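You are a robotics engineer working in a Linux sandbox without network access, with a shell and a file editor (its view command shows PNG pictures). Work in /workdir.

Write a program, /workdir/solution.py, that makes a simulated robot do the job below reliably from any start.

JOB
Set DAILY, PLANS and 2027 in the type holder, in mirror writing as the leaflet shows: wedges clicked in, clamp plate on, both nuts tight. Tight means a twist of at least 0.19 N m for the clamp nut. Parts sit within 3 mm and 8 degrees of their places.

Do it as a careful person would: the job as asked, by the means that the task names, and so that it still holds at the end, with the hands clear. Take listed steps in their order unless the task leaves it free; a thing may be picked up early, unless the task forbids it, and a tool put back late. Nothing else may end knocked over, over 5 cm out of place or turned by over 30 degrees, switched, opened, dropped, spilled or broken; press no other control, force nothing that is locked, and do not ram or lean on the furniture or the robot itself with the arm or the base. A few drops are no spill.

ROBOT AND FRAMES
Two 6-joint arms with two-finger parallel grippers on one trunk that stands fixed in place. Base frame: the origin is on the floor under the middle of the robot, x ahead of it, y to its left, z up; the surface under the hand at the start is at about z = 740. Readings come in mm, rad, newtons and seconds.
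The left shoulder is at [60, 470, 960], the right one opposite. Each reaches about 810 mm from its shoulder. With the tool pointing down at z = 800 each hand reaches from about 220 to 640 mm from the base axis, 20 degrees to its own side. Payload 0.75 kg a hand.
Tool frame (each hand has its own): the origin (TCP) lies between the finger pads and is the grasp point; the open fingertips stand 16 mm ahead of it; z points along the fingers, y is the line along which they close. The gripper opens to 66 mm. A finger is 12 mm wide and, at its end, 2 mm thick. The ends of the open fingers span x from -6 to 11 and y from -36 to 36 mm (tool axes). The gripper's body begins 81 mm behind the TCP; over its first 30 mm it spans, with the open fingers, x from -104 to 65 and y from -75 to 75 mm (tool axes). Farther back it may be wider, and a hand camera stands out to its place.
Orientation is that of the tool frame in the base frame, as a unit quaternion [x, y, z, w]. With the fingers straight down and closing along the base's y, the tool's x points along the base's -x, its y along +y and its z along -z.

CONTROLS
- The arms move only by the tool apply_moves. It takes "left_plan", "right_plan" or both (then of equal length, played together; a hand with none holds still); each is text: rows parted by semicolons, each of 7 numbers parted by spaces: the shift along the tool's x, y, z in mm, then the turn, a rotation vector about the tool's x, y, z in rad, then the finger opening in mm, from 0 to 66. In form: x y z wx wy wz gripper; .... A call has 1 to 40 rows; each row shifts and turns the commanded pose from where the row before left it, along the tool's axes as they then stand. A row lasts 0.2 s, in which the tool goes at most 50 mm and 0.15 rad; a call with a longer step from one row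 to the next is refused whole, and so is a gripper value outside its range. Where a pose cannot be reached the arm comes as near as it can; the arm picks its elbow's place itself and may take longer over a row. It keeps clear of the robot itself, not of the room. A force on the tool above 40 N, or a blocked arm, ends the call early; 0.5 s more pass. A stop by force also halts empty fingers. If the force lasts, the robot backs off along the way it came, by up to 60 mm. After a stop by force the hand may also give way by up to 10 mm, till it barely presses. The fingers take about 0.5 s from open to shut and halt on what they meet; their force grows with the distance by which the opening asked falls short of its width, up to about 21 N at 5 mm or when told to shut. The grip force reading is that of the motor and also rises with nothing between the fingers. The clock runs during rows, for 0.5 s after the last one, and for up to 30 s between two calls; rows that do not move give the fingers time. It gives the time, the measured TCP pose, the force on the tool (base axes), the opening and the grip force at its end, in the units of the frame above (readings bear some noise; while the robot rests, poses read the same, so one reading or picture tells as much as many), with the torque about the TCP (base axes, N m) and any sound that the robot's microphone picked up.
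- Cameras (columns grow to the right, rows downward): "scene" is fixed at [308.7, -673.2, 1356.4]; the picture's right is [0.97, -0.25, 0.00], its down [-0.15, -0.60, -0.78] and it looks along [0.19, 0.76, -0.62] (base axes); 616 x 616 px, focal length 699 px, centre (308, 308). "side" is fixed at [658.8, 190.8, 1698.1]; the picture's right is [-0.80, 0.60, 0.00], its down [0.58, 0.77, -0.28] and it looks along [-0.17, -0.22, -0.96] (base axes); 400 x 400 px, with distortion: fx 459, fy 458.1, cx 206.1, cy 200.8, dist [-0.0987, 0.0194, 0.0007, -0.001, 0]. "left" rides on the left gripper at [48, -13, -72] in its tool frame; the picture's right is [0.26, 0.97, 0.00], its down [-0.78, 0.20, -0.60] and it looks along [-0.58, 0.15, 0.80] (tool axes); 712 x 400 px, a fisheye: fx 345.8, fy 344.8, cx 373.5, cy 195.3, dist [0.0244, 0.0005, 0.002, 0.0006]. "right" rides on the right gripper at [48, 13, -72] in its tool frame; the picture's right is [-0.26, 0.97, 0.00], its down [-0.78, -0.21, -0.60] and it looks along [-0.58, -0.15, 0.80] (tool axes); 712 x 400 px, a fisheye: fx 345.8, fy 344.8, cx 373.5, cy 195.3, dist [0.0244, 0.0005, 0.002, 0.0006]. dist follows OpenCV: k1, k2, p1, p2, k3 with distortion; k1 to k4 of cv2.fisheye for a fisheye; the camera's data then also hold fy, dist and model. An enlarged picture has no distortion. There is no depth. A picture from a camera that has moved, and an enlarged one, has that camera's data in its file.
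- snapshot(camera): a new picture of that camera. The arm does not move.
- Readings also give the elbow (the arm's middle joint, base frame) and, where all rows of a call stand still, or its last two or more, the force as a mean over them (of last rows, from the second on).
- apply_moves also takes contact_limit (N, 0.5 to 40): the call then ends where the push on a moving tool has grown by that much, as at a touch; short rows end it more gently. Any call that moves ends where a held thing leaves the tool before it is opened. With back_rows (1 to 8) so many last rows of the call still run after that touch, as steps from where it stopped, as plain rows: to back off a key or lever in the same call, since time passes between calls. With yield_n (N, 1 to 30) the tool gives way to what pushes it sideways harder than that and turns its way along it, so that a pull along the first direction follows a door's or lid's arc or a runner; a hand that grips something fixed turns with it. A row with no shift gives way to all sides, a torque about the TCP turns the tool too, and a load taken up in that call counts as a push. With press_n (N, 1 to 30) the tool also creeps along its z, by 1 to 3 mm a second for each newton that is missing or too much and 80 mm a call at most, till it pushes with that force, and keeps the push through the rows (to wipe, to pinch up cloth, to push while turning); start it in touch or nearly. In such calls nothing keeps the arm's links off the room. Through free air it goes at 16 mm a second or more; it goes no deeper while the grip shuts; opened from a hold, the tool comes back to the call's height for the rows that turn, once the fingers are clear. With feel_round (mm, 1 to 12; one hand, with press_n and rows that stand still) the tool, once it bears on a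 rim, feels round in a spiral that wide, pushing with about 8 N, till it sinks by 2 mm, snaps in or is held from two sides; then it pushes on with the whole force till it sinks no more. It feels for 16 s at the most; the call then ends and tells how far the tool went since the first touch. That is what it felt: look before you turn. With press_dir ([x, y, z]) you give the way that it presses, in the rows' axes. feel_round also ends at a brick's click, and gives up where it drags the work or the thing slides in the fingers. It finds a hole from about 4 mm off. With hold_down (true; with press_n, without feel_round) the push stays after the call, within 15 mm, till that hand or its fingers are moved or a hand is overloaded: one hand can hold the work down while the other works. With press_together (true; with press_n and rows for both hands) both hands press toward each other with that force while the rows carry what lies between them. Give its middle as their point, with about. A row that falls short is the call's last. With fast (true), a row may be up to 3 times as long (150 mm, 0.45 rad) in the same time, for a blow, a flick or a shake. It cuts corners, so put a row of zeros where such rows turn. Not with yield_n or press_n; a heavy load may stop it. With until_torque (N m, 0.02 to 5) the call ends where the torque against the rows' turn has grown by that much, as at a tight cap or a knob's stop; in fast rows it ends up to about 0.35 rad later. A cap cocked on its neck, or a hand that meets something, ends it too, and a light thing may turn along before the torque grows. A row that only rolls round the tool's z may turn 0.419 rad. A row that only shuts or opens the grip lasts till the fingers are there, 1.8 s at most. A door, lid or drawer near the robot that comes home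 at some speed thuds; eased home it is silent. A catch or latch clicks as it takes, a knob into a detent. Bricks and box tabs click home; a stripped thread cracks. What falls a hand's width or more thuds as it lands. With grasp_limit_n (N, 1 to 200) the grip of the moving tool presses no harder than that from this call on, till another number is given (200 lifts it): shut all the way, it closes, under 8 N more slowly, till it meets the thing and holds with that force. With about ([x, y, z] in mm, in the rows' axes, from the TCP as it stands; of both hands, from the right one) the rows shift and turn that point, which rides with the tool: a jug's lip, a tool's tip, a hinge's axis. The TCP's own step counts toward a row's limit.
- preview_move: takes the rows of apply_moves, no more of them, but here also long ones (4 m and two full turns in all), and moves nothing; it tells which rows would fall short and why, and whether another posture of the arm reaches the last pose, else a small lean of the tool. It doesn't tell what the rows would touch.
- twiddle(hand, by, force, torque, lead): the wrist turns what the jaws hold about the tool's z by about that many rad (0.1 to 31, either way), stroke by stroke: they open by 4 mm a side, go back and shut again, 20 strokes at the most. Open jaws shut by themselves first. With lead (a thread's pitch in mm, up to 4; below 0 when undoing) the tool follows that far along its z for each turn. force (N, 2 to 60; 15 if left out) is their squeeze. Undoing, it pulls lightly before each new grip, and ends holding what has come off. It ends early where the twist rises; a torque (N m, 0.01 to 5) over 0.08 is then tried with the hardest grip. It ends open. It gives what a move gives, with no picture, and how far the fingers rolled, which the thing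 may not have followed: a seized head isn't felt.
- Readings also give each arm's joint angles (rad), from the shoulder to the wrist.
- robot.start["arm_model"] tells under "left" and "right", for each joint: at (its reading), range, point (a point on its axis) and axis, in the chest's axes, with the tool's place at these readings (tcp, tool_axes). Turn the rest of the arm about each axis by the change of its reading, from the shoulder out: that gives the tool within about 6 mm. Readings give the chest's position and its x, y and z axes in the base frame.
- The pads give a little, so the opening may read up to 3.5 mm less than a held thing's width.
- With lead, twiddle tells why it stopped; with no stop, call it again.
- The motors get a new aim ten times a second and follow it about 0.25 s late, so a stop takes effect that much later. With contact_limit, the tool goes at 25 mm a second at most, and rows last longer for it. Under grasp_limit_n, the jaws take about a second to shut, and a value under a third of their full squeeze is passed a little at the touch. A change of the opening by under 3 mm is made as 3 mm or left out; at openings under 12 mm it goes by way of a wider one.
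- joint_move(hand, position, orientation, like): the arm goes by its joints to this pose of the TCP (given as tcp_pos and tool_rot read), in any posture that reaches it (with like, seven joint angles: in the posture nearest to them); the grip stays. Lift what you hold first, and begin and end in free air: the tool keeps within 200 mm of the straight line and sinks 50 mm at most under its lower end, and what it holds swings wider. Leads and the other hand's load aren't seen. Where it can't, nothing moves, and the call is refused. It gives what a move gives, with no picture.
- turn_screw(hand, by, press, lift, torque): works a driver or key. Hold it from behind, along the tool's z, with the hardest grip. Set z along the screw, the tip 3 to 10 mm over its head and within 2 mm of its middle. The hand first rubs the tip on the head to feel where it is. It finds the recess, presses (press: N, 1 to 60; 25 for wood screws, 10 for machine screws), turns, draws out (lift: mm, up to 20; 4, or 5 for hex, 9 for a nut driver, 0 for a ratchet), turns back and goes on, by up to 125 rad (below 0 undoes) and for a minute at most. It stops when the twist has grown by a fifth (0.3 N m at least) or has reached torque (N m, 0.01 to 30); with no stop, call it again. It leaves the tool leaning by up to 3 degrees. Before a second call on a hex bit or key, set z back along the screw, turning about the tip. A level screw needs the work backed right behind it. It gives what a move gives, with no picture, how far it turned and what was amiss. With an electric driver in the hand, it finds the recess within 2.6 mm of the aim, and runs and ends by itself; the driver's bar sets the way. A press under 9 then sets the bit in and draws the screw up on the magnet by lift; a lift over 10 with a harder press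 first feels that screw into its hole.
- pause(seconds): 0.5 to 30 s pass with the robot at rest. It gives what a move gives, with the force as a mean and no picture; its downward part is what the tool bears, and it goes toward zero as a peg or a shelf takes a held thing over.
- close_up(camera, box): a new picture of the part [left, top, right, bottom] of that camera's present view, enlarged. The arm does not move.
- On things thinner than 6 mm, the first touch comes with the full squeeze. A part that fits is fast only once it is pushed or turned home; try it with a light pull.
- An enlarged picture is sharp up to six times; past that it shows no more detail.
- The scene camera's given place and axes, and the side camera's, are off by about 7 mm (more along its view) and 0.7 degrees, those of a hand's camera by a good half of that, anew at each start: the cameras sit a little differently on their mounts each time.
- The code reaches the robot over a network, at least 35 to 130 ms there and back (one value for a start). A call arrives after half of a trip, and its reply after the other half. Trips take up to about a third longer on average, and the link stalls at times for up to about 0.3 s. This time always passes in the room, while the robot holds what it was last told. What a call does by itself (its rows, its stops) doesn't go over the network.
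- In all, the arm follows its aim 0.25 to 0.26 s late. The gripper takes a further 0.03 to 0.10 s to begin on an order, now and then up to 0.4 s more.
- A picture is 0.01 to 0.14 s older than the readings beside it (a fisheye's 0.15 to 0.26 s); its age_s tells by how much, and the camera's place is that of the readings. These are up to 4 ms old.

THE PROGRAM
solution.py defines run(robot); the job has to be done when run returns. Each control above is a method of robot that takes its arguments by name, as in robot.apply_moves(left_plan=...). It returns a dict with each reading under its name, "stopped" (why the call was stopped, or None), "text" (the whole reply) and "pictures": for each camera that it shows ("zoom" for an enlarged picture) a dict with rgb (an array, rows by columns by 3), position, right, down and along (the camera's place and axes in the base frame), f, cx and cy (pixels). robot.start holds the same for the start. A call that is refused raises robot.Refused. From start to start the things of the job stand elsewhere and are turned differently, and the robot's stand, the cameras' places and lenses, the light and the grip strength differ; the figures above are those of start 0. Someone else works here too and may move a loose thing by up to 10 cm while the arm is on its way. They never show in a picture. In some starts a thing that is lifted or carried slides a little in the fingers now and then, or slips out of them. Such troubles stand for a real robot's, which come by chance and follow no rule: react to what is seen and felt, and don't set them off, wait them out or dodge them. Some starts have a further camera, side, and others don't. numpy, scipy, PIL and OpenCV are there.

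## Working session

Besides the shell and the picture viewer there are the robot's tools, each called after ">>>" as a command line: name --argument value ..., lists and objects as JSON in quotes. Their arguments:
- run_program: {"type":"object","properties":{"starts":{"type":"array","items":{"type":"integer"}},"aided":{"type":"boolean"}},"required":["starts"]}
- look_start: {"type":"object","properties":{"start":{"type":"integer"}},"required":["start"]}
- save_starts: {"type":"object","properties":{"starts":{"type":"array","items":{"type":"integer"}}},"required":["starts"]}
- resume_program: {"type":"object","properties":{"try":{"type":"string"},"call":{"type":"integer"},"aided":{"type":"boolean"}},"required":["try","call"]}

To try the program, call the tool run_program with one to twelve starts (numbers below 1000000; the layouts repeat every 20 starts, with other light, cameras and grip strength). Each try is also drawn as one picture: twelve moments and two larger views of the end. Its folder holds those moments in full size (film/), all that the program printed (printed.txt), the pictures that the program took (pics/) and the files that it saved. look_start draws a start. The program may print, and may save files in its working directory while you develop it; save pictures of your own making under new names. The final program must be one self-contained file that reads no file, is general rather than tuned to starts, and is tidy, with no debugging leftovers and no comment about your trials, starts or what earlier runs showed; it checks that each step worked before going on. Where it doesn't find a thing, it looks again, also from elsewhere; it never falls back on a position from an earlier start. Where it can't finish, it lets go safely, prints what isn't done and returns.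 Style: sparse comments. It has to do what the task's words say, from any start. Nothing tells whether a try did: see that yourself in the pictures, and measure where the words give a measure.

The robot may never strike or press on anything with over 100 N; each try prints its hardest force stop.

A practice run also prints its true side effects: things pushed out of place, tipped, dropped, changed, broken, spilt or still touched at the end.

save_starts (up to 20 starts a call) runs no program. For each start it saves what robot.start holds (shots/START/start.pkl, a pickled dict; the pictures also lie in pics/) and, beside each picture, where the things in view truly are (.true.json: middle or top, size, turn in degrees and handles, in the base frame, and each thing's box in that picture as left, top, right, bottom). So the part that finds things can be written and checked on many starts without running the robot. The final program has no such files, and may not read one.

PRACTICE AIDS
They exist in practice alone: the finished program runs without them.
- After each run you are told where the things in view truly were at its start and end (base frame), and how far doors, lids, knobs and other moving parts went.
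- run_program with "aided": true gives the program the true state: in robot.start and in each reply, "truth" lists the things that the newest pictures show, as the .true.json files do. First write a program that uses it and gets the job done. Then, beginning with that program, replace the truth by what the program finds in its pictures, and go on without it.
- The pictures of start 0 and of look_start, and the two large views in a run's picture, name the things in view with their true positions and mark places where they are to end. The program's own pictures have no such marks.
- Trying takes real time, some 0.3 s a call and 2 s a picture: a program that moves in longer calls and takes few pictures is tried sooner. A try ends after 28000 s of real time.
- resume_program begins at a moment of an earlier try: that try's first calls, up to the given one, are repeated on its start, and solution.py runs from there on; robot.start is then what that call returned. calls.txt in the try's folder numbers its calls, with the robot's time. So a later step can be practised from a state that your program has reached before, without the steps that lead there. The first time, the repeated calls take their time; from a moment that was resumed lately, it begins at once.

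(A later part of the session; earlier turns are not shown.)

>>> run_program --starts '[1000,1001,1002,1003,1004,1005,1006,1007,1008,1009,1010,1011]'

```text
start 1000: the program ran to its end; ended at 1511 s after 867 calls; force stops 0; side effects: none; picture: runs/030_start1000/film.png
truly, at the start (base frame, mm): type holder middle [485.0, 0.0, 769.0], turned -90.0 degrees; letter y block middle [440.0, -208.0, 764.0], turned -90.0 degrees; letter l block middle [440.0, 266.0, 764.0], turned -90.0 degrees; letter i block middle [505.0, -324.0, 764.0], turned -90.0 degrees; letter a block middle [505.0, 150.0, 764.0], turned -90.0 degrees; letter d block middle [440.0, -324.0, 764.0], turned -90.0 degrees; letter s block middle [440.0, 150.0, 764.0], turned -90.0 degrees; letter n block middle [505.0, -208.0, 764.0], turned -90.0 degrees; letter a block middle [505.0, 266.0, 764.0], turned -90.0 degrees; letter l block middle [440.0, -150.0, 764.0], turned -90.0 degrees; letter p block middle [440.0, 324.0, 764.0], turned -90.0 degrees; figure seven block middle [505.0, -266.0, 764.0], turned -90.0 degrees; figure two block middle [505.0, 208.0, 764.0], turned -90.0 degrees; figure zero block middle [440.0, -266.0, 764.0], turned -90.0 degrees; figure two block middle [440.0, 208.0, 764.0], turned -90.0 degrees; clamp plate middle [606.0, 220.0, 757.0], turned 0.0 degrees
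truly, at the end (base frame, mm): type holder middle [483.0, 0.0, 769.0], turned -91.0 degrees; letter y block middle [529.0, 70.0, 776.0], turned -91.0 degrees; letter l block middle [483.0, 11.0, 776.0], turned -91.0 degrees; letter i block middle [529.0, 30.0, 776.0], turned -91.0 degrees; letter a block middle [528.0, 10.0, 776.0], turned -91.0 degrees; letter d block middle [528.0, -10.0, 776.0], turned -91.0 degrees; letter s block middle [484.0, 70.0, 776.0], turned -91.0 degrees; letter n block middle [484.0, 50.0, 776.0], turned -91.0 degrees; letter a block middle [484.0, 31.0, 776.0], turned -91.0 degrees; letter l block middle [529.0, 50.0, 776.0], turned -91.0 degrees; letter p block middle [483.0, -9.0, 776.0], turned -91.0 degrees; figure seven block middle [439.0, 68.0, 776.0], turned -91.0 degrees; figure two block middle [439.0, 43.0, 776.0], turned -91.0 degrees; figure zero block middle [438.0, 19.0, 776.0], turned -91.0 degrees; figure two block middle [438.0, -6.0, 776.0], turned -91.0 degrees; clamp plate middle [483.0, -57.0, 785.0], turned -91.0 degrees
Trouble: the holder is not where it was
calls 867 real 2262 cpu 53

start 1001: the program ran to its end; ended at 1520 s after 943 calls; force stops 0; side effects: none; picture: runs/030_start1001/film.png
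truly, at the start (base frame, mm): type holder middle [485.0, 0.0, 769.0], turned -90.0 degrees; letter y block middle [440.0, -208.0, 764.0], turned -90.0 degrees; letter l block middle [440.0, 266.0, 764.0], turned -90.0 degrees; letter i block middle [505.0, -324.0, 764.0], turned -90.0 degrees; letter a block middle [505.0, 150.0, 764.0], turned -90.0 degrees; letter d block middle [440.0, -324.0, 764.0], turned -90.0 degrees; letter s block middle [440.0, 150.0, 764.0], turned -90.0 degrees; letter n block middle [505.0, -208.0, 764.0], turned -90.0 degrees; letter a block middle [505.0, 266.0, 764.0], turned -90.0 degrees; letter l block middle [440.0, -150.0, 764.0], turned -90.0 degrees; letter p block middle [440.0, 324.0, 764.0], turned -90.0 degrees; figure seven block middle [505.0, -266.0, 764.0], turned -90.0 degrees; figure two block middle [505.0, 208.0, 764.0], turned -90.0 degrees; figure zero block middle [440.0, -266.0, 764.0], turned -90.0 degrees; figure two block middle [440.0, 208.0, 764.0], turned -90.0 degrees; clamp plate middle [606.0, 220.0, 757.0], turned 0.0 degrees
truly, at the end (base frame, mm): type holder middle [483.0, 1.0, 769.0], turned -91.0 degrees; letter y block middle [529.0, 71.0, 776.0], turned -91.0 degrees; letter l block middle [483.0, 12.0, 776.0], turned -90.0 degrees; letter i block middle [529.0, 31.0, 776.0], turned -91.0 degrees; letter a block middle [529.0, 11.0, 776.0], turned -91.0 degrees; letter d block middle [528.0, -9.0, 776.0], turned -91.0 degrees; letter s block middle [484.0, 71.0, 776.0], turned -90.0 degrees; letter n block middle [484.0, 52.0, 776.0], turned -90.0 degrees; letter a block middle [484.0, 32.0, 776.0], turned -90.0 degrees; letter l block middle [529.0, 51.0, 776.0], turned -91.0 degrees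; letter p block middle [484.0, -8.0, 776.0], turned -90.0 degrees; figure seven block middle [439.0, 69.0, 776.0], turned -90.0 degrees; figure two block middle [438.0, -5.0, 776.0], turned -90.0 degrees; figure zero block middle [439.0, 20.0, 776.0], turned -90.0 degrees; figure two block middle [439.0, 44.0, 776.0], turned -90.0 degrees; clamp plate middle [482.0, -55.0, 785.0], turned -90.0 degrees
Trouble: stopped in row 5 (right hand): the held thing left the tool; the commanded pose is now the measured one
Trouble: stopped in row 5 (right hand): the held thing left the tool; the commanded pose is now the measured one
calls 943 real 2295 cpu 59

start 1002: the program ran to its end; ended at 1587 s after 898 calls; force stops 0; side effects: none; picture: runs/030_start1002/film.png
truly, at the start (base frame, mm): type holder middle [477.0, 6.0, 769.0], turned -91.0 degrees; letter y block middle [428.0, -201.0, 764.0], turned -91.0 degrees; letter l block middle [437.0, 273.0, 764.0], turned -91.0 degrees; letter i block middle [491.0, -319.0, 764.0], turned -91.0 degrees; letter a block middle [500.0, 155.0, 764.0], turned -91.0 degrees; letter d block middle [426.0, -317.0, 764.0], turned -91.0 degrees; letter s block middle [435.0, 157.0, 764.0], turned -91.0 degrees; letter n block middle [493.0, -203.0, 764.0], turned -91.0 degrees; letter a block middle [502.0, 271.0, 764.0], turned -91.0 degrees; letter l block middle [429.0, -143.0, 764.0], turned -91.0 degrees; letter p block middle [438.0, 331.0, 764.0], turned -91.0 degrees; figure seven block middle [492.0, -261.0, 764.0], turned -91.0 degrees; figure two block middle [501.0, 213.0, 764.0], turned -91.0 degrees; figure zero block middle [427.0, -259.0, 764.0], turned -91.0 degrees; figure two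 block middle [436.0, 215.0, 764.0], turned -91.0 degrees; clamp plate middle [602.0, 223.0, 757.0], turned -1.0 degrees
truly, at the end (base frame, mm): type holder middle [476.0, 6.0, 769.0], turned -91.0 degrees; letter y block middle [523.0, 75.0, 776.0], turned -91.0 degrees; letter l block middle [476.0, 16.0, 776.0], turned -91.0 degrees; letter i block middle [522.0, 35.0, 776.0], turned -91.0 degrees; letter a block middle [522.0, 15.0, 776.0], turned -91.0 degrees; letter d block middle [520.0, -4.0, 776.0], turned -91.0 degrees; letter s block middle [477.0, 76.0, 776.0], turned -91.0 degrees; letter n block middle [477.0, 56.0, 776.0], turned -91.0 degrees; letter a block middle [477.0, 36.0, 776.0], turned -91.0 degrees; letter l block middle [523.0, 55.0, 776.0], turned -91.0 degrees; letter p block middle [476.0, -3.0, 776.0], turned -91.0 degrees; figure seven block middle [433.0, 75.0, 776.0], turned -91.0 degrees; figure two block middle [432.0, 50.0, 776.0], turned -91.0 degrees; figure zero block middle [432.0, 25.0, 776.0], turned -91.0 degrees; figure two block middle [431.0, 0.0, 776.0], turned -91.0 degrees; clamp plate middle [475.0, -50.0, 785.0], turned -91.0 degrees
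Trouble: D is not where it was
Trouble: the wedge of 2027 did not click in
calls 898 real 2284 cpu 59

start 1003: the program ran to its end; ended at 1547 s after 900 calls; force stops 0; side effects: none; picture: runs/030_start1003/film.png
truly, at the start (base frame, mm): type holder middle [485.0, 0.0, 769.0], turned -90.0 degrees; letter y block middle [440.0, -208.0, 764.0], turned -90.0 degrees; letter l block middle [440.0, 266.0, 764.0], turned -90.0 degrees; letter i block middle [505.0, -324.0, 764.0], turned -90.0 degrees; letter a block middle [505.0, 150.0, 764.0], turned -90.0 degrees; letter d block middle [440.0, -324.0, 764.0], turned -90.0 degrees; letter s block middle [440.0, 150.0, 764.0], turned -90.0 degrees; letter n block middle [505.0, -208.0, 764.0], turned -90.0 degrees; letter a block middle [505.0, 266.0, 764.0], turned -90.0 degrees; letter l block middle [440.0, -150.0, 764.0], turned -90.0 degrees; letter p block middle [440.0, 324.0, 764.0], turned -90.0 degrees; figure seven block middle [505.0, -266.0, 764.0], turned -90.0 degrees; figure two block middle [505.0, 208.0, 764.0], turned -90.0 degrees; figure zero block middle [440.0, -266.0, 764.0], turned -90.0 degrees; figure two block middle [440.0, 208.0, 764.0], turned -90.0 degrees; clamp plate middle [606.0, 220.0, 757.0], turned 0.0 degrees
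truly, at the end (base frame, mm): type holder middle [484.0, 2.0, 769.0], turned -90.0 degrees; letter y block middle [529.0, 72.0, 776.0], turned -90.0 degrees; letter l block middle [484.0, 12.0, 776.0], turned -90.0 degrees; letter i block middle [529.0, 32.0, 776.0], turned -90.0 degrees; letter a block middle [529.0, 12.0, 776.0], turned -90.0 degrees; letter d block middle [528.0, -8.0, 776.0], turned -90.0 degrees; letter s block middle [484.0, 72.0, 776.0], turned -90.0 degrees; letter n block middle [484.0, 52.0, 776.0], turned -90.0 degrees; letter a block middle [484.0, 32.0, 776.0], turned -90.0 degrees; letter l block middle [529.0, 52.0, 776.0], turned -90.0 degrees; letter p block middle [483.0, -7.0, 776.0], turned -90.0 degrees; figure seven block middle [439.0, 70.0, 776.0], turned -90.0 degrees; figure two block middle [439.0, 45.0, 776.0], turned -90.0 degrees; figure zero block middle [439.0, 20.0, 776.0], turned -90.0 degrees; figure two block middle [439.0, -5.0, 776.0], turned -90.0 degrees; clamp plate middle [484.0, -54.0, 785.0], turned -90.0 degrees
Trouble: D is not where it was
Trouble: stopped in row 11 (left hand): the held thing left the tool; the commanded pose is now the measured one
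calls 900 real 2378 cpu 63

start 1004: the program ran to its end; ended at 1446 s after 832 calls; force stops 0; side effects: none; picture: runs/030_start1004/film.png
truly, at the start (base frame, mm): type holder middle [485.0, 0.0, 769.0], turned -90.0 degrees; letter y block middle [440.0, -208.0, 764.0], turned -90.0 degrees; letter l block middle [440.0, 266.0, 764.0], turned -90.0 degrees; letter i block middle [505.0, -324.0, 764.0], turned -90.0 degrees; letter a block middle [505.0, 150.0, 764.0], turned -90.0 degrees; letter d block middle [440.0, -324.0, 764.0], turned -90.0 degrees; letter s block middle [440.0, 150.0, 764.0], turned -90.0 degrees; letter n block middle [505.0, -208.0, 764.0], turned -90.0 degrees; letter a block middle [505.0, 266.0, 764.0], turned -90.0 degrees; letter l block middle [440.0, -150.0, 764.0], turned -90.0 degrees; letter p block middle [440.0, 324.0, 764.0], turned -90.0 degrees; figure seven block middle [505.0, -266.0, 764.0], turned -90.0 degrees; figure two block middle [505.0, 208.0, 764.0], turned -90.0 degrees; figure zero block middle [440.0, -266.0, 764.0], turned -90.0 degrees; figure two block middle [440.0, 208.0, 764.0], turned -90.0 degrees; clamp plate middle [606.0, 220.0, 757.0], turned 0.0 degrees
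truly, at the end (base frame, mm): type holder middle [483.0, 2.0, 769.0], turned -90.0 degrees; letter y block middle [529.0, 72.0, 776.0], turned -90.0 degrees; letter l block middle [483.0, 12.0, 776.0], turned -90.0 degrees; letter i block middle [528.0, 32.0, 776.0], turned -90.0 degrees; letter a block middle [528.0, 12.0, 776.0], turned -90.0 degrees; letter d block middle [528.0, -8.0, 776.0], turned -90.0 degrees; letter s block middle [483.0, 72.0, 776.0], turned -90.0 degrees; letter n block middle [483.0, 52.0, 776.0], turned -90.0 degrees; letter a block middle [483.0, 32.0, 776.0], turned -90.0 degrees; letter l block middle [528.0, 52.0, 776.0], turned -90.0 degrees; letter p block middle [483.0, -7.0, 776.0], turned -90.0 degrees; figure seven block middle [438.0, 70.0, 776.0], turned -90.0 degrees; figure two block middle [438.0, 45.0, 776.0], turned -90.0 degrees; figure zero block middle [438.0, 20.0, 776.0], turned -90.0 degrees; figure two block middle [437.0, -5.0, 776.0], turned -90.0 degrees; clamp plate middle [482.0, -54.0, 785.0], turned -90.0 degrees
Trouble: A is not where it was
calls 832 real 2180 cpu 54

start 1005: the program ran to its end; ended at 1633 s after 946 calls; force stops 0; side effects: none; picture: runs/030_start1005/film.png
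truly, at the start (base frame, mm): type holder middle [485.0, 0.0, 769.0], turned -90.0 degrees; letter y block middle [440.0, -208.0, 764.0], turned -90.0 degrees; letter l block middle [440.0, 266.0, 764.0], turned -90.0 degrees; letter i block middle [505.0, -324.0, 764.0], turned -90.0 degrees; letter a block middle [505.0, 150.0, 764.0], turned -90.0 degrees; letter d block middle [440.0, -324.0, 764.0], turned -90.0 degrees; letter s block middle [440.0, 150.0, 764.0], turned -90.0 degrees; letter n block middle [505.0, -208.0, 764.0], turned -90.0 degrees; letter a block middle [505.0, 266.0, 764.0], turned -90.0 degrees; letter l block middle [440.0, -150.0, 764.0], turned -90.0 degrees; letter p block middle [440.0, 324.0, 764.0], turned -90.0 degrees; figure seven block middle [505.0, -266.0, 764.0], turned -90.0 degrees; figure two block middle [505.0, 208.0, 764.0], turned -90.0 degrees; figure zero block middle [440.0, -266.0, 764.0], turned -90.0 degrees; figure two block middle [440.0, 208.0, 764.0], turned -90.0 degrees; clamp plate middle [606.0, 220.0, 757.0], turned 0.0 degrees
truly, at the end (base frame, mm): type holder middle [482.0, 0.0, 769.0], turned -91.0 degrees; letter y block middle [529.0, 69.0, 776.0], turned -91.0 degrees; letter l block middle [483.0, 10.0, 776.0], turned -91.0 degrees; letter i block middle [528.0, 29.0, 776.0], turned -91.0 degrees; letter a block middle [528.0, 9.0, 776.0], turned -91.0 degrees; letter d block middle [527.0, -11.0, 776.0], turned -91.0 degrees; letter s block middle [484.0, 70.0, 776.0], turned -91.0 degrees; letter n block middle [484.0, 50.0, 776.0], turned -91.0 degrees; letter a block middle [483.0, 30.0, 776.0], turned -91.0 degrees; letter l block middle [529.0, 49.0, 776.0], turned -91.0 degrees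; letter p block middle [482.0, -10.0, 776.0], turned -91.0 degrees; figure seven block middle [439.0, 68.0, 776.0], turned -91.0 degrees; figure two block middle [438.0, 43.0, 776.0], turned -91.0 degrees; figure zero block middle [438.0, 18.0, 776.0], turned -91.0 degrees; figure two block middle [438.0, -6.0, 776.0], turned -91.0 degrees; clamp plate middle [481.0, -56.0, 785.0], turned -91.0 degrees
Trouble: stopped in row 5 (right hand): the held thing left the tool; the commanded pose is now the measured one
Trouble: stopped in row 6 (right hand): the held thing left the tool; the commanded pose is now the measured one
Trouble: 7 is not where it was
Trouble: stopped in row 5 (right hand): the held thing left the tool; the commanded pose is now the measured one
calls 946 real 2365 cpu 70

start 1006: the program ran to its end; ended at 622 s after 384 calls; force stops 0; side effects: none; picture: runs/030_start1006/film.png
truly, at the start (base frame, mm): type holder middle [485.0, 0.0, 769.0], turned -90.0 degrees; letter y block middle [440.0, -208.0, 764.0], turned -90.0 degrees; letter l block middle [440.0, 266.0, 764.0], turned -90.0 degrees; letter i block middle [505.0, -324.0, 764.0], turned -90.0 degrees; letter a block middle [505.0, 150.0, 764.0], turned -90.0 degrees; letter d block middle [440.0, -324.0, 764.0], turned -90.0 degrees; letter s block middle [440.0, 150.0, 764.0], turned -90.0 degrees; letter n block middle [505.0, -208.0, 764.0], turned -90.0 degrees; letter a block middle [505.0, 266.0, 764.0], turned -90.0 degrees; letter l block middle [440.0, -150.0, 764.0], turned -90.0 degrees; letter p block middle [440.0, 324.0, 764.0], turned -90.0 degrees; figure seven block middle [505.0, -266.0, 764.0], turned -90.0 degrees; figure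 two block middle [505.0, 208.0, 764.0], turned -90.0 degrees; figure zero block middle [440.0, -266.0, 764.0], turned -90.0 degrees; figure two block middle [440.0, 208.0, 764.0], turned -90.0 degrees; clamp plate middle [606.0, 220.0, 757.0], turned 0.0 degrees
truly, at the end (base frame, mm): type holder middle [486.0, 2.0, 769.0], turned -90.0 degrees; letter y block middle [531.0, 72.0, 776.0], turned -90.0 degrees; letter l block middle [479.0, 116.0, 759.0], turned 133.0 degrees; letter i block middle [531.0, 32.0, 776.0], turned -90.0 degrees; letter a block middle [530.0, 12.0, 776.0], turned -90.0 degrees; letter d block middle [531.0, -8.0, 776.0], turned -89.0 degrees; letter s block middle [485.0, 72.0, 776.0], turned -90.0 degrees; letter n block middle [486.0, 52.0, 776.0], turned -90.0 degrees; letter a block middle [486.0, 32.0, 776.0], turned -91.0 degrees; letter l block middle [531.0, 52.0, 776.0], turned -90.0 degrees; letter p block middle [440.0, 325.0, 764.0], turned -90.0 degrees; figure seven block middle [505.0, -265.0, 764.0], turned -90.0 degrees; figure two block middle [505.0, 209.0, 764.0], turned -90.0 degrees; figure zero block middle [440.0, -265.0, 764.0], turned -90.0 degrees; figure two block middle [440.0, 209.0, 764.0], turned -90.0 degrees; clamp plate middle [606.0, 221.0, 757.0], turned 0.0 degrees
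Trouble: stopped in row 17 (left hand): the held thing left the tool; the commanded pose is now the measured one
Trouble: L not found
Trouble: L not found
Not done: setting PLANS, setting 2027, clicking the wedges in, putting the plate on, tightening the nuts
calls 384 real 900 cpu 53

start 1007: the program ran to its end; ended at 1478 s after 836 calls; force stops 0; side effects: none; picture: runs/030_start1007/film.png
truly, at the start (base frame, mm): type holder middle [485.0, 0.0, 769.0], turned -90.0 degrees; letter y block middle [440.0, -208.0, 764.0], turned -90.0 degrees; letter l block middle [440.0, 266.0, 764.0], turned -90.0 degrees; letter i block middle [505.0, -324.0, 764.0], turned -90.0 degrees; letter a block middle [505.0, 150.0, 764.0], turned -90.0 degrees; letter d block middle [440.0, -324.0, 764.0], turned -90.0 degrees; letter s block middle [440.0, 150.0, 764.0], turned -90.0 degrees; letter n block middle [505.0, -208.0, 764.0], turned -90.0 degrees; letter a block middle [505.0, 266.0, 764.0], turned -90.0 degrees; letter l block middle [440.0, -150.0, 764.0], turned -90.0 degrees; letter p block middle [440.0, 324.0, 764.0], turned -90.0 degrees; figure seven block middle [505.0, -266.0, 764.0], turned -90.0 degrees; figure two block middle [505.0, 208.0, 764.0], turned -90.0 degrees; figure zero block middle [440.0, -266.0, 764.0], turned -90.0 degrees; figure two block middle [440.0, 208.0, 764.0], turned -90.0 degrees; clamp plate middle [606.0, 220.0, 757.0], turned 0.0 degrees
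truly, at the end (base frame, mm): type holder middle [483.0, 1.0, 769.0], turned -91.0 degrees; letter y block middle [529.0, 70.0, 776.0], turned -91.0 degrees; letter l block middle [484.0, 11.0, 776.0], turned -91.0 degrees; letter i block middle [529.0, 30.0, 776.0], turned -91.0 degrees; letter a block middle [528.0, 10.0, 776.0], turned -91.0 degrees; letter d block middle [528.0, -10.0, 776.0], turned -91.0 degrees; letter s block middle [484.0, 71.0, 776.0], turned -91.0 degrees; letter n block middle [484.0, 51.0, 776.0], turned -91.0 degrees; letter a block middle [484.0, 31.0, 776.0], turned -91.0 degrees; letter l block middle [529.0, 50.0, 776.0], turned -91.0 degrees; letter p block middle [483.0, -9.0, 776.0], turned -91.0 degrees; figure seven block middle [439.0, 69.0, 776.0], turned -91.0 degrees; figure two block middle [439.0, 44.0, 776.0], turned -91.0 degrees; figure zero block middle [439.0, 19.0, 776.0], turned -91.0 degrees; figure two block middle [438.0, -6.0, 776.0], turned -91.0 degrees; clamp plate middle [482.0, -56.0, 785.0], turned -91.0 degrees
Trouble: A did not go into its channel
Trouble: N is not where it was
calls 836 real 2268 cpu 59

start 1008: the program ran to its end; ended at 1363 s after 808 calls; force stops 0; side effects: none; picture: runs/030_start1008/film.png
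truly, at the start (base frame, mm): type holder middle [485.0, 0.0, 769.0], turned -90.0 degrees; letter y block middle [440.0, -208.0, 764.0], turned -90.0 degrees; letter l block middle [440.0, 266.0, 764.0], turned -90.0 degrees; letter i block middle [505.0, -324.0, 764.0], turned -90.0 degrees; letter a block middle [505.0, 150.0, 764.0], turned -90.0 degrees; letter d block middle [440.0, -324.0, 764.0], turned -90.0 degrees; letter s block middle [440.0, 150.0, 764.0], turned -90.0 degrees; letter n block middle [505.0, -208.0, 764.0], turned -90.0 degrees; letter a block middle [505.0, 266.0, 764.0], turned -90.0 degrees; letter l block middle [440.0, -150.0, 764.0], turned -90.0 degrees; letter p block middle [440.0, 324.0, 764.0], turned -90.0 degrees; figure seven block middle [505.0, -266.0, 764.0], turned -90.0 degrees; figure two block middle [505.0, 208.0, 764.0], turned -90.0 degrees; figure zero block middle [440.0, -266.0, 764.0], turned -90.0 degrees; figure two block middle [440.0, 208.0, 764.0], turned -90.0 degrees; clamp plate middle [606.0, 220.0, 757.0], turned 0.0 degrees
truly, at the end (base frame, mm): type holder middle [484.0, 3.0, 769.0], turned -90.0 degrees; letter y block middle [529.0, 73.0, 776.0], turned -90.0 degrees; letter l block middle [484.0, 13.0, 776.0], turned -90.0 degrees; letter i block middle [529.0, 33.0, 776.0], turned -90.0 degrees; letter a block middle [529.0, 13.0, 776.0], turned -90.0 degrees; letter d block middle [529.0, -7.0, 776.0], turned -90.0 degrees; letter s block middle [484.0, 73.0, 776.0], turned -90.0 degrees; letter n block middle [484.0, 53.0, 776.0], turned -90.0 degrees; letter a block middle [484.0, 33.0, 776.0], turned -90.0 degrees; letter l block middle [529.0, 53.0, 776.0], turned -90.0 degrees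; letter p block middle [484.0, -7.0, 776.0], turned -90.0 degrees; figure seven block middle [439.0, 71.0, 776.0], turned -90.0 degrees; figure two block middle [439.0, 46.0, 776.0], turned -90.0 degrees; figure zero block middle [439.0, 21.0, 776.0], turned -90.0 degrees; figure two block middle [439.0, -4.0, 776.0], turned -90.0 degrees; clamp plate middle [484.0, -53.0, 785.0], turned -90.0 degrees
calls 808 real 2079 cpu 49

start 1009: the program ran to its end; ended at 1422 s after 861 calls; force stops 0; side effects: none; picture: runs/030_start1009/film.png
truly, at the start (base frame, mm): type holder middle [479.0, 3.0, 769.0], turned -90.0 degrees; letter y block middle [432.0, -205.0, 764.0], turned -90.0 degrees; letter l block middle [436.0, 269.0, 764.0], turned -90.0 degrees; letter i block middle [496.0, -321.0, 764.0], turned -90.0 degrees; letter a block middle [500.0, 153.0, 764.0], turned -90.0 degrees; letter d block middle [431.0, -321.0, 764.0], turned -90.0 degrees; letter s block middle [435.0, 153.0, 764.0], turned -90.0 degrees; letter n block middle [497.0, -205.0, 764.0], turned -90.0 degrees; letter a block middle [501.0, 269.0, 764.0], turned -90.0 degrees; letter l block middle [433.0, -147.0, 764.0], turned -90.0 degrees; letter p block middle [437.0, 327.0, 764.0], turned -90.0 degrees; figure seven block middle [497.0, -263.0, 764.0], turned -90.0 degrees; figure two block middle [501.0, 211.0, 764.0], turned -90.0 degrees; figure zero block middle [432.0, -263.0, 764.0], turned -90.0 degrees; figure two block middle [436.0, 211.0, 764.0], turned -90.0 degrees; clamp plate middle [602.0, 222.0, 757.0], turned 0.0 degrees
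truly, at the end (base frame, mm): type holder middle [477.0, 4.0, 769.0], turned -91.0 degrees; letter y block middle [523.0, 73.0, 776.0], turned -91.0 degrees; letter l block middle [477.0, 15.0, 776.0], turned -91.0 degrees; letter i block middle [523.0, 34.0, 776.0], turned -91.0 degrees; letter a block middle [522.0, 14.0, 776.0], turned -91.0 degrees; letter d block middle [521.0, -6.0, 776.0], turned -91.0 degrees; letter s block middle [478.0, 74.0, 776.0], turned -91.0 degrees; letter n block middle [478.0, 54.0, 776.0], turned -91.0 degrees; letter a block middle [478.0, 34.0, 776.0], turned -91.0 degrees; letter l block middle [523.0, 53.0, 776.0], turned -91.0 degrees; letter p block middle [477.0, -5.0, 776.0], turned -91.0 degrees; figure seven block middle [433.0, 73.0, 776.0], turned -91.0 degrees; figure two block middle [433.0, 48.0, 776.0], turned -91.0 degrees; figure zero block middle [432.0, 23.0, 776.0], turned -91.0 degrees; figure two block middle [432.0, -2.0, 776.0], turned -91.0 degrees; clamp plate middle [476.0, -52.0, 785.0], turned -91.0 degrees
Trouble: stopped in row 6 (right hand): the held thing left the tool; the commanded pose is now the measured one
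Trouble: stopped in row 13 (right hand): the held thing left the tool; the commanded pose is now the measured one
calls 861 real 2207 cpu 58

start 1010: the program ran to its end; ended at 240 s after 139 calls; force stops 0; side effects: none; picture: runs/030_start1010/film.png
truly, at the start (base frame, mm): type holder middle [483.0, -5.0, 769.0], turned -91.0 degrees; letter y block middle [436.0, -212.0, 764.0], turned -91.0 degrees; letter l block middle [441.0, 262.0, 764.0], turned -91.0 degrees; letter i block middle [499.0, -329.0, 764.0], turned -91.0 degrees; letter a block middle [505.0, 145.0, 764.0], turned -91.0 degrees; letter d block middle [434.0, -328.0, 764.0], turned -91.0 degrees; letter s block middle [440.0, 146.0, 764.0], turned -91.0 degrees; letter n block middle [501.0, -213.0, 764.0], turned -91.0 degrees; letter a block middle [506.0, 261.0, 764.0], turned -91.0 degrees; letter l block middle [436.0, -154.0, 764.0], turned -91.0 degrees; letter p block middle [442.0, 320.0, 764.0], turned -91.0 degrees; figure seven block middle [500.0, -271.0, 764.0], turned -91.0 degrees; figure two block middle [505.0, 203.0, 764.0], turned -91.0 degrees; figure zero block middle [435.0, -270.0, 764.0], turned -91.0 degrees; figure two block middle [440.0, 204.0, 764.0], turned -91.0 degrees; clamp plate middle [606.0, 214.0, 757.0], turned -1.0 degrees
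truly, at the end (base frame, mm): type holder middle [483.0, -5.0, 769.0], turned -91.0 degrees; letter y block middle [487.0, -121.0, 759.0], turned -43.0 degrees; letter l block middle [441.0, 262.0, 764.0], turned -91.0 degrees; letter i block middle [499.0, -329.0, 764.0], turned -91.0 degrees; letter a block middle [505.0, 145.0, 764.0], turned -91.0 degrees; letter d block middle [434.0, -328.0, 764.0], turned -91.0 degrees; letter s block middle [440.0, 146.0, 764.0], turned -91.0 degrees; letter n block middle [501.0, -213.0, 764.0], turned -91.0 degrees; letter a block middle [506.0, 261.0, 764.0], turned -91.0 degrees; letter l block middle [436.0, -154.0, 764.0], turned -91.0 degrees; letter p block middle [442.0, 320.0, 764.0], turned -91.0 degrees; figure seven block middle [500.0, -271.0, 764.0], turned -91.0 degrees; figure two block middle [505.0, 203.0, 764.0], turned -91.0 degrees; figure zero block middle [435.0, -270.0, 764.0], turned -91.0 degrees; figure two block middle [440.0, 204.0, 764.0], turned -91.0 degrees; clamp plate middle [606.0, 214.0, 757.0], turned -1.0 degrees
Trouble: Y is not where it was
Trouble: stopped in row 12 (right hand): the held thing left the tool; the commanded pose is now the measured one
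Trouble: Y not found
Not done: setting DAILY, setting PLANS, setting 2027, clicking the wedges in, putting the plate on, tightening the nuts
calls 139 real 315 cpu 32

start 1011: the program ran to its end; ended at 1518 s after 876 calls; force stops 0; side effects: none; picture: runs/030_start1011/film.png
truly, at the start (base frame, mm): type holder middle [479.0, -5.0, 769.0], turned -90.0 degrees; letter y block middle [432.0, -213.0, 764.0], turned -90.0 degrees; letter l block middle [436.0, 261.0, 764.0], turned -90.0 degrees; letter i block middle [496.0, -329.0, 764.0], turned -90.0 degrees; letter a block middle [500.0, 145.0, 764.0], turned -90.0 degrees; letter d block middle [431.0, -329.0, 764.0], turned -90.0 degrees; letter s block middle [435.0, 145.0, 764.0], turned -90.0 degrees; letter n block middle [497.0, -213.0, 764.0], turned -90.0 degrees; letter a block middle [501.0, 261.0, 764.0], turned -90.0 degrees; letter l block middle [433.0, -155.0, 764.0], turned -90.0 degrees; letter p block middle [436.0, 319.0, 764.0], turned -90.0 degrees; figure seven block middle [497.0, -271.0, 764.0], turned -90.0 degrees; figure two block middle [500.0, 203.0, 764.0], turned -90.0 degrees; figure zero block middle [432.0, -271.0, 764.0], turned -90.0 degrees; figure two block middle [435.0, 203.0, 764.0], turned -90.0 degrees; clamp plate middle [601.0, 214.0, 757.0], turned 0.0 degrees
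truly, at the end (base frame, mm): type holder middle [477.0, -5.0, 769.0], turned -92.0 degrees; letter y block middle [524.0, 64.0, 776.0], turned -92.0 degrees; letter l block middle [523.0, 44.0, 776.0], turned -92.0 degrees; letter i block middle [523.0, 24.0, 776.0], turned -92.0 degrees; letter a block middle [522.0, 4.0, 776.0], turned -92.0 degrees; letter d block middle [522.0, -16.0, 776.0], turned -92.0 degrees; letter s block middle [478.0, 65.0, 776.0], turned -92.0 degrees; letter n block middle [478.0, 45.0, 776.0], turned -92.0 degrees; letter a block middle [477.0, 25.0, 776.0], turned -92.0 degrees; letter l block middle [477.0, 6.0, 776.0], turned -92.0 degrees; letter p block middle [476.0, -14.0, 776.0], turned -92.0 degrees; figure seven block middle [433.0, 64.0, 776.0], turned -92.0 degrees; figure two block middle [433.0, 39.0, 776.0], turned -92.0 degrees; figure zero block middle [432.0, 14.0, 776.0], turned -92.0 degrees; figure two block middle [431.0, -11.0, 776.0], turned -92.0 degrees; clamp plate middle [474.0, -61.0, 785.0], turned -92.0 degrees
Trouble: L is not where it was
calls 876 real 2246 cpu 55
```

```bash
cd /workdir; cat dev/show.py; cat dev/tr.sh; for s in 1006 1010; do n=$(grep -m1 "held thing" runs/030_start$s/log.txt | awk '{print $1}'); awk -v a=$((n-8)) -v b=$((n+12)) '$1>=a && $1<=b' runs/030_start$s/log.txt | cut -c1-170; echo; done
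```

```text
# show.py RUN cols scale calls...   (negative scale: no overlay)
exec(open('/workdir/dev/ld.py').read())
r=Run(sys.argv[1]); sc=float(sys.argv[3]); ims=[]
for c in map(int,sys.argv[4:]):
    if c in r.by.get('look',{}) and sc>0: im=draw(r.view(c),sc=sc)
    else: im=cv2.resize(r.pic(c)['rgb'],None,fx=abs(sc),fy=abs(sc),interpolation=cv2.INTER_AREA if abs(sc)<1 else cv2.INTER_CUBIC)
    cv2.putText(im,str(c),(4,18),0,0.6,(255,255,255),2); ims.append(im)
sheet(ims,int(sys.argv[2]))
#!/bin/bash
# tr.sh RUN from to : condensed log
awk -v a=$2 -v b=$3 '$1>=a && $1<=b' $(ls -d /workdir/runs/$1* | head -1)/log.txt | grep -v "  look" | sed -E 's/ +/ /g; s/\[ /[/g; s/ dq \[[^]]*\]//; s/ C \[[^]]*\]/ C/' | cut -c1-${4:-130}
 229   grip l 34 34.30 0.00 [ 5.2 34.8 29.2]
 230    mv l 6 tip [ 4.5 34.6 64.3] err [-0.7 -0.2  0.1] dq [ 1 -1  2  0 -1 -1]
 230 == set_type 1 L
 230 == pick left L
 231    mv l 20 tip [-40.9 266.8  52.0] err [2.9 0.5 2.0] dq [-2 -4 -1  2 -6 -3]
 232   look l  
 232   fit L [-45.4 266.1   1.3] [-0.0  0.0 -0.7] moved [0.5 0.4 1.3] 0.99
 233    mv l 3 tip [-44.5 263.8  39.2] err [ 1.0  0.7 -0.1] dq [-3  1  0  6 -1 -7]
 234    mv l 4 tip [-44.0 263.1  23.0] err [ 1.5 -0.1  0.7] dq [ 1 -2  0  2 -5 -4]
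 235    mv l 3 tip [-45.9 263.9  19.3] err [-0.3  0.5 -0.2] dq [-1  0  0 -2  2  0]
 236   grip l 0 24.40 32.80 [-47.1 263.4  18.6]
 236 == lower_into_channel left 0.00 0.43
 237   >> apply_moves stopped in row 17 (left hand): the held thing left the tool; the commanded pose is now the measured one stopped in row 17 (left hand): the held thin
 237 PRINT Trouble: stopped in row 17 (left hand): the held thing left the tool; the commanded pose is now the measured one
 239   look l  
 239 == recover
 241 == take_stock
 241 == take_bearings left
 242    mv l 5 tip [ -1.6  15.9 107.9] err [-1.6  0.9 -2.1] dq [ 1 -1  8 -1 -2 -7]
 243   look l  [ 0.1 -0.1  0.4]
 243   reg l True 670 0.82 d [-0.4 -1.2 -0.6] [ 0.1  0.1 -0.1]
 243 == survey left ((-12, 190), (-12, 285), (115, 215))
 244    mv l 11 tip [-11.6 190.7 150.5] err [0.4 0.7 0.5] dq [-2  1 -3 -2  4  3]
 245   look l [173, 0, 573, 400] 
 245   det 2 [-45.5 208.0   0.1] -0 0.98; P [-44.9 323.9   0.8] -0 0.97; 2 [ 19.3 207.8   0.5] -0 0.99; K [ 20.0 323.8   0.7] -0 0.97
 246    mv l 7 tip [-12.5 286.0 151.2] err [-0.5  1.0  1.2] dq [-2 -4  2 -1  2  4]
 247   look l [173, 0, 573, 400] 
 247   det 2 [-45.8 209.2  -0.3] -1 0.99; P [-45.2 324.6   0.2] -1 0.97; 2 [ 18.8 208.8  -0.2] -1 0.99; K [ 19.6 324.3   0.6] -0 0.99
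 248    mv l 11 tip [114.5 215.8 148.3] err [-0.5  0.8 -1.7] dq [ 0  5 -6 -6  7  3]
 249   look l [173, 0, 573, 400] 
 249   det K [ 20.3 323.6   0.5] 0 0.98
 249   det plate [121.2 219.9   1.0] -0 0.91
 249 == take_bearings right

  53    mv r 10 tip [ 114.6 -215.4  149.5] err [-0.4 -0.4 -0.5] dq [-1 -4 10  5 -8 -6]
  54   look r [173, 0, 573, 400] 
  54   det L [ -26.2 -147.4    2.1] -0 0.99; I [  36.5 -318.9    0.3] -0 0.99; 7 [  36.7 -261.7    0.1] -0 0.99; E [  37.2 -147.1    0.5] -0 0.98
  54   det wedge [ 106.4 -261.4    3.6] -0 0.99; wedge [ 106.7 -205.3    4.1] -0 0.99; wedge [ 106.7 -148.3    2.0] -0 0.99
  54   det nut [ 165.3 -236.6   -0.2] 0 0.99; nut [ 165.6 -167.4   -0.3] -0 0.99
  54 == set_type 0 Y
  54 == pick right Y
  55    mv r 14 tip [ -38.3 -189.9   49.0] err [-0.3 -0.7 -1.0] dq [  0  -1   7   8  -7 -10]
  56   look r  [ 0.2  0.4 -0.1]
  56   fit Y [ -45.8 -191.3   -1.7] [-0.0  0.0  1.4] moved [-0.2  0.3 -1.7] 0.99
  57    mv r 3 tip [ -45.0 -189.3   37.0] err [ 0.7 -0.7  0.5] dq [-3 -1 -1 -1  2  3]
  58    mv r 5 tip [ -45.3 -188.1   19.8] err [0.3 0.4 0.6] dq [ 1 -1  0  2 -1  1]
  59    mv r 3 tip [ -46.4 -188.1   16.1] err [-0.7  0.4 -0.2] dq [ 1  1  0  3  1 -4]
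  60   grip r 0 24.30 32.80 [ -45.2 -187.9   15.9]
  60 == lower_into_channel right 45.00 17.40
  61   >> apply_moves stopped in row 12 (right hand): the held thing left the tool; the commanded pose is now the measured one stopped in row 12 (right hand): the held th
  61 PRINT Trouble: stopped in row 12 (right hand): the held thing left the tool; the commanded pose is now the measured one
  63   look r  
  63 == recover
  65 == take_stock
  65 == take_bearings left
  66    mv r 13 tip [ -68.9 -289.9  141.2] err [1.1 0.1 1.2] dq [ 3 -4 -2 -7 -5  3]
  68    mv l 15 tip [  0.3  15.1 110.3] err [0.3 0.1 0.3] dq [ 0 -3  5  2 -6 -5]
  69   look l  [-0.4  0.1 -0.0]
  69   reg l True 837 0.85 d [-0.3 -0.4 -0.5] [ 0.3 -0.2 -0.0]
  69 == survey left ((-12, 190), (-12, 285), (115, 215))
  70    mv l 11 tip [-12.0 189.6 150.2] err [ 0.0 -0.4  0.2] dq [ 2  0 -2 -4  1  2]
  71   look l [173, 0, 573, 400] 
  71   det S [-44.9 151.4  -0.4] 0 0.99; 2 [-44.7 209.2   0.3] -0 0.98; L [-44.5 266.8   1.1] -0 0.97; P [-44.5 325.3   0.4] -0 0.98; A [ 19.8 151.4  -0.4] 0 0.99; 2 [ 20
  72    mv l 7 tip [-11.4 284.8 149.7] err [ 0.6 -0.2 -0.3] dq [ 2  0  0 -4 -5  9]
  73   look l [173, 0, 573, 400] [-0.5  0.1 -0.1]
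  73   det 2 [-44.7 209.8  -0.4] -0 0.99; L [-44.4 267.6   0.9] -0 0.99; P [-44.5 325.3   0.1] -0 0.98; 2 [ 19.9 209.8  -0.7] -0 0.99; A [ 20.0 267.4  -0.3] 0 0.99; K [ 2
```

View /workdir/runs/030_start1006/film.png

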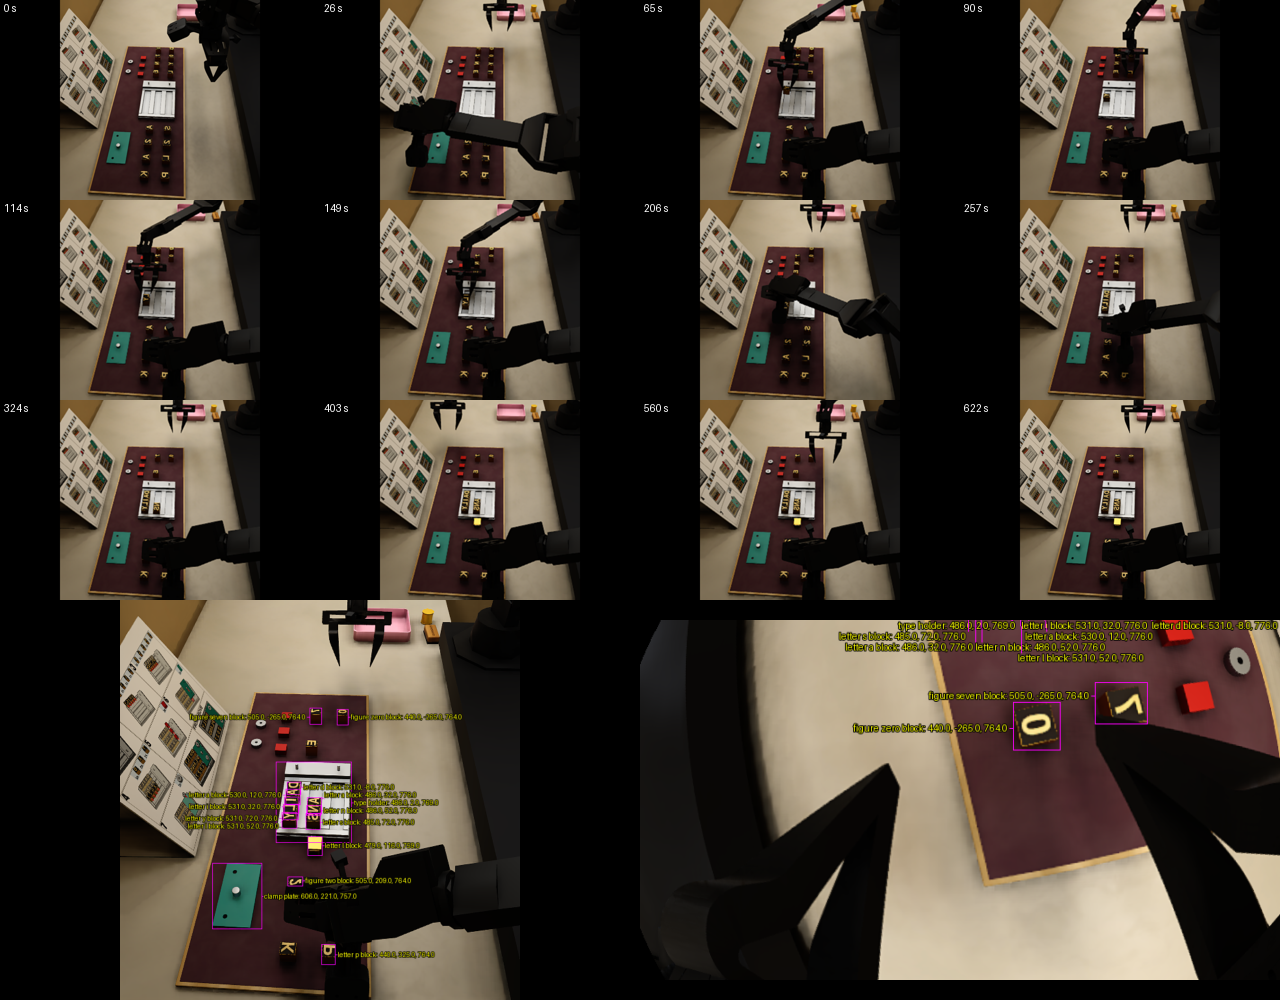

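```bash
cd /workdir; python3 dev/show.py 030_start1006 3 -0.6 239 243 245 249 >/dev/null; cp /tmp/m.png /tmp/a.png; grep -n "  look" runs/030_start1010/log.txt | awk '$2>=63 {printf "%s%s ", $2,$4}'; echo;  grep -n "  look" runs/030_start1006/log.txt | awk '$2>=239 && $2<320 {printf "%s%s ", $2,$4}'; cat dev/ld.py
```

```text
63r 69l 71l 73l 75l 79r 81r 83r 85r 87r 89r 93l 95l 99r 101r 103r 107l 109l 111l 115r 117r 119r 121r 123r 127l 129l 131l 133l 135l 
239l 243l 245l 247l 249l 253r 255r 257r 259r 261r 263r 267l 269l 273r 275r 277r 281l 283l 285l 289r 291r 293r 295r 297r 301l 303l 305l 307l 309l 314l 316l 318l import sys,pickle,time,glob,json,os
from PIL import Image
for _f in sorted(glob.glob('/workdir/src/*.py')): exec(compile(open(_f).read(),_f,'exec'))
np.set_printoptions(precision=1,suppress=True,linewidth=200,floatmode='fixed')
class Run:
    def __init__(s,name):
        s.dir=sorted(glob.glob('/workdir/runs/%s*'%name))[0]; D=pickle.load(open(s.dir+'/log.pkl','rb')); s.log,s.check=D['log'],D['check']
        fs=[f for f in sorted(glob.glob(s.dir+'/pics/*.png'),key=lambda f:int(os.path.basename(f).split('_')[0])) if not os.path.basename(f).startswith('000_')]
        cs=[e[1] for e in s.log if e[0]=='call' and e[2] in('snapshot','close_up')]
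        s.file=dict(zip(cs[::-1],fs[::-1])); s.by={}
        for e in s.log: s.by.setdefault(e[0],{})[e[1]]=e
    def pic(s,c):
        f=s.file[c]; p=json.load(open(f[:-4]+'.json')); p['rgb']=np.array(Image.open(f).convert('RGB')); return p
    def view(s,c,reg=True):
        L=s.by['look'][c][3]; R=s.by.get('reg',{}).get(c)
        v=View(s.pic(c),(R[3] if R and reg else L)['camera'].copy())
        if R and R[3]['covered'].size!=v.covered.size//8: v.covered=cv2.imdecode(R[3]['covered'],0)
        else: v.cover_fingers(L['camera']@inv(L['mount']),L['opening'])
        return v
def draw(v,items=None,sc=1.0,mask=True):
    im=v.picture['rgb'].copy()
    if mask: im[cv2.morphologyEx(v.covered,cv2.MORPH_GRADIENT,np.ones((2,2),np.uint8))>0]=(0,0,255)
    im=cv2.resize(im,None,fx=sc,fy=sc,interpolation=cv2.INTER_CUBIC)
    if items is None: items=[(HOLDER.X[HOLDER.in_sight(v.camera[:3,3])],np.eye(4))]
    for X,T in items:
        for u in v.pixels(X,T):
            if np.abs(u).max()<3000: cv2.circle(im,tuple(int(round(a)) for a in ((u+.5)*sc-.5)*8),6,(0,255,0),-1,cv2.LINE_AA,3)
    return im
def sheet(ims,cols=2,out='/tmp/m.png'):
    h=max(i.shape[0] for i in ims); w=max(i.shape[1] for i in ims); W=np.zeros((h*-(-len(ims)//cols),w*cols,3),np.uint8)
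    for k,i in enumerate(ims): W[k//cols*h:k//cols*h+i.shape[0],k%cols*w:k%cols*w+i.shape[1]]=i
    Image.fromarray(W).save(out)
```

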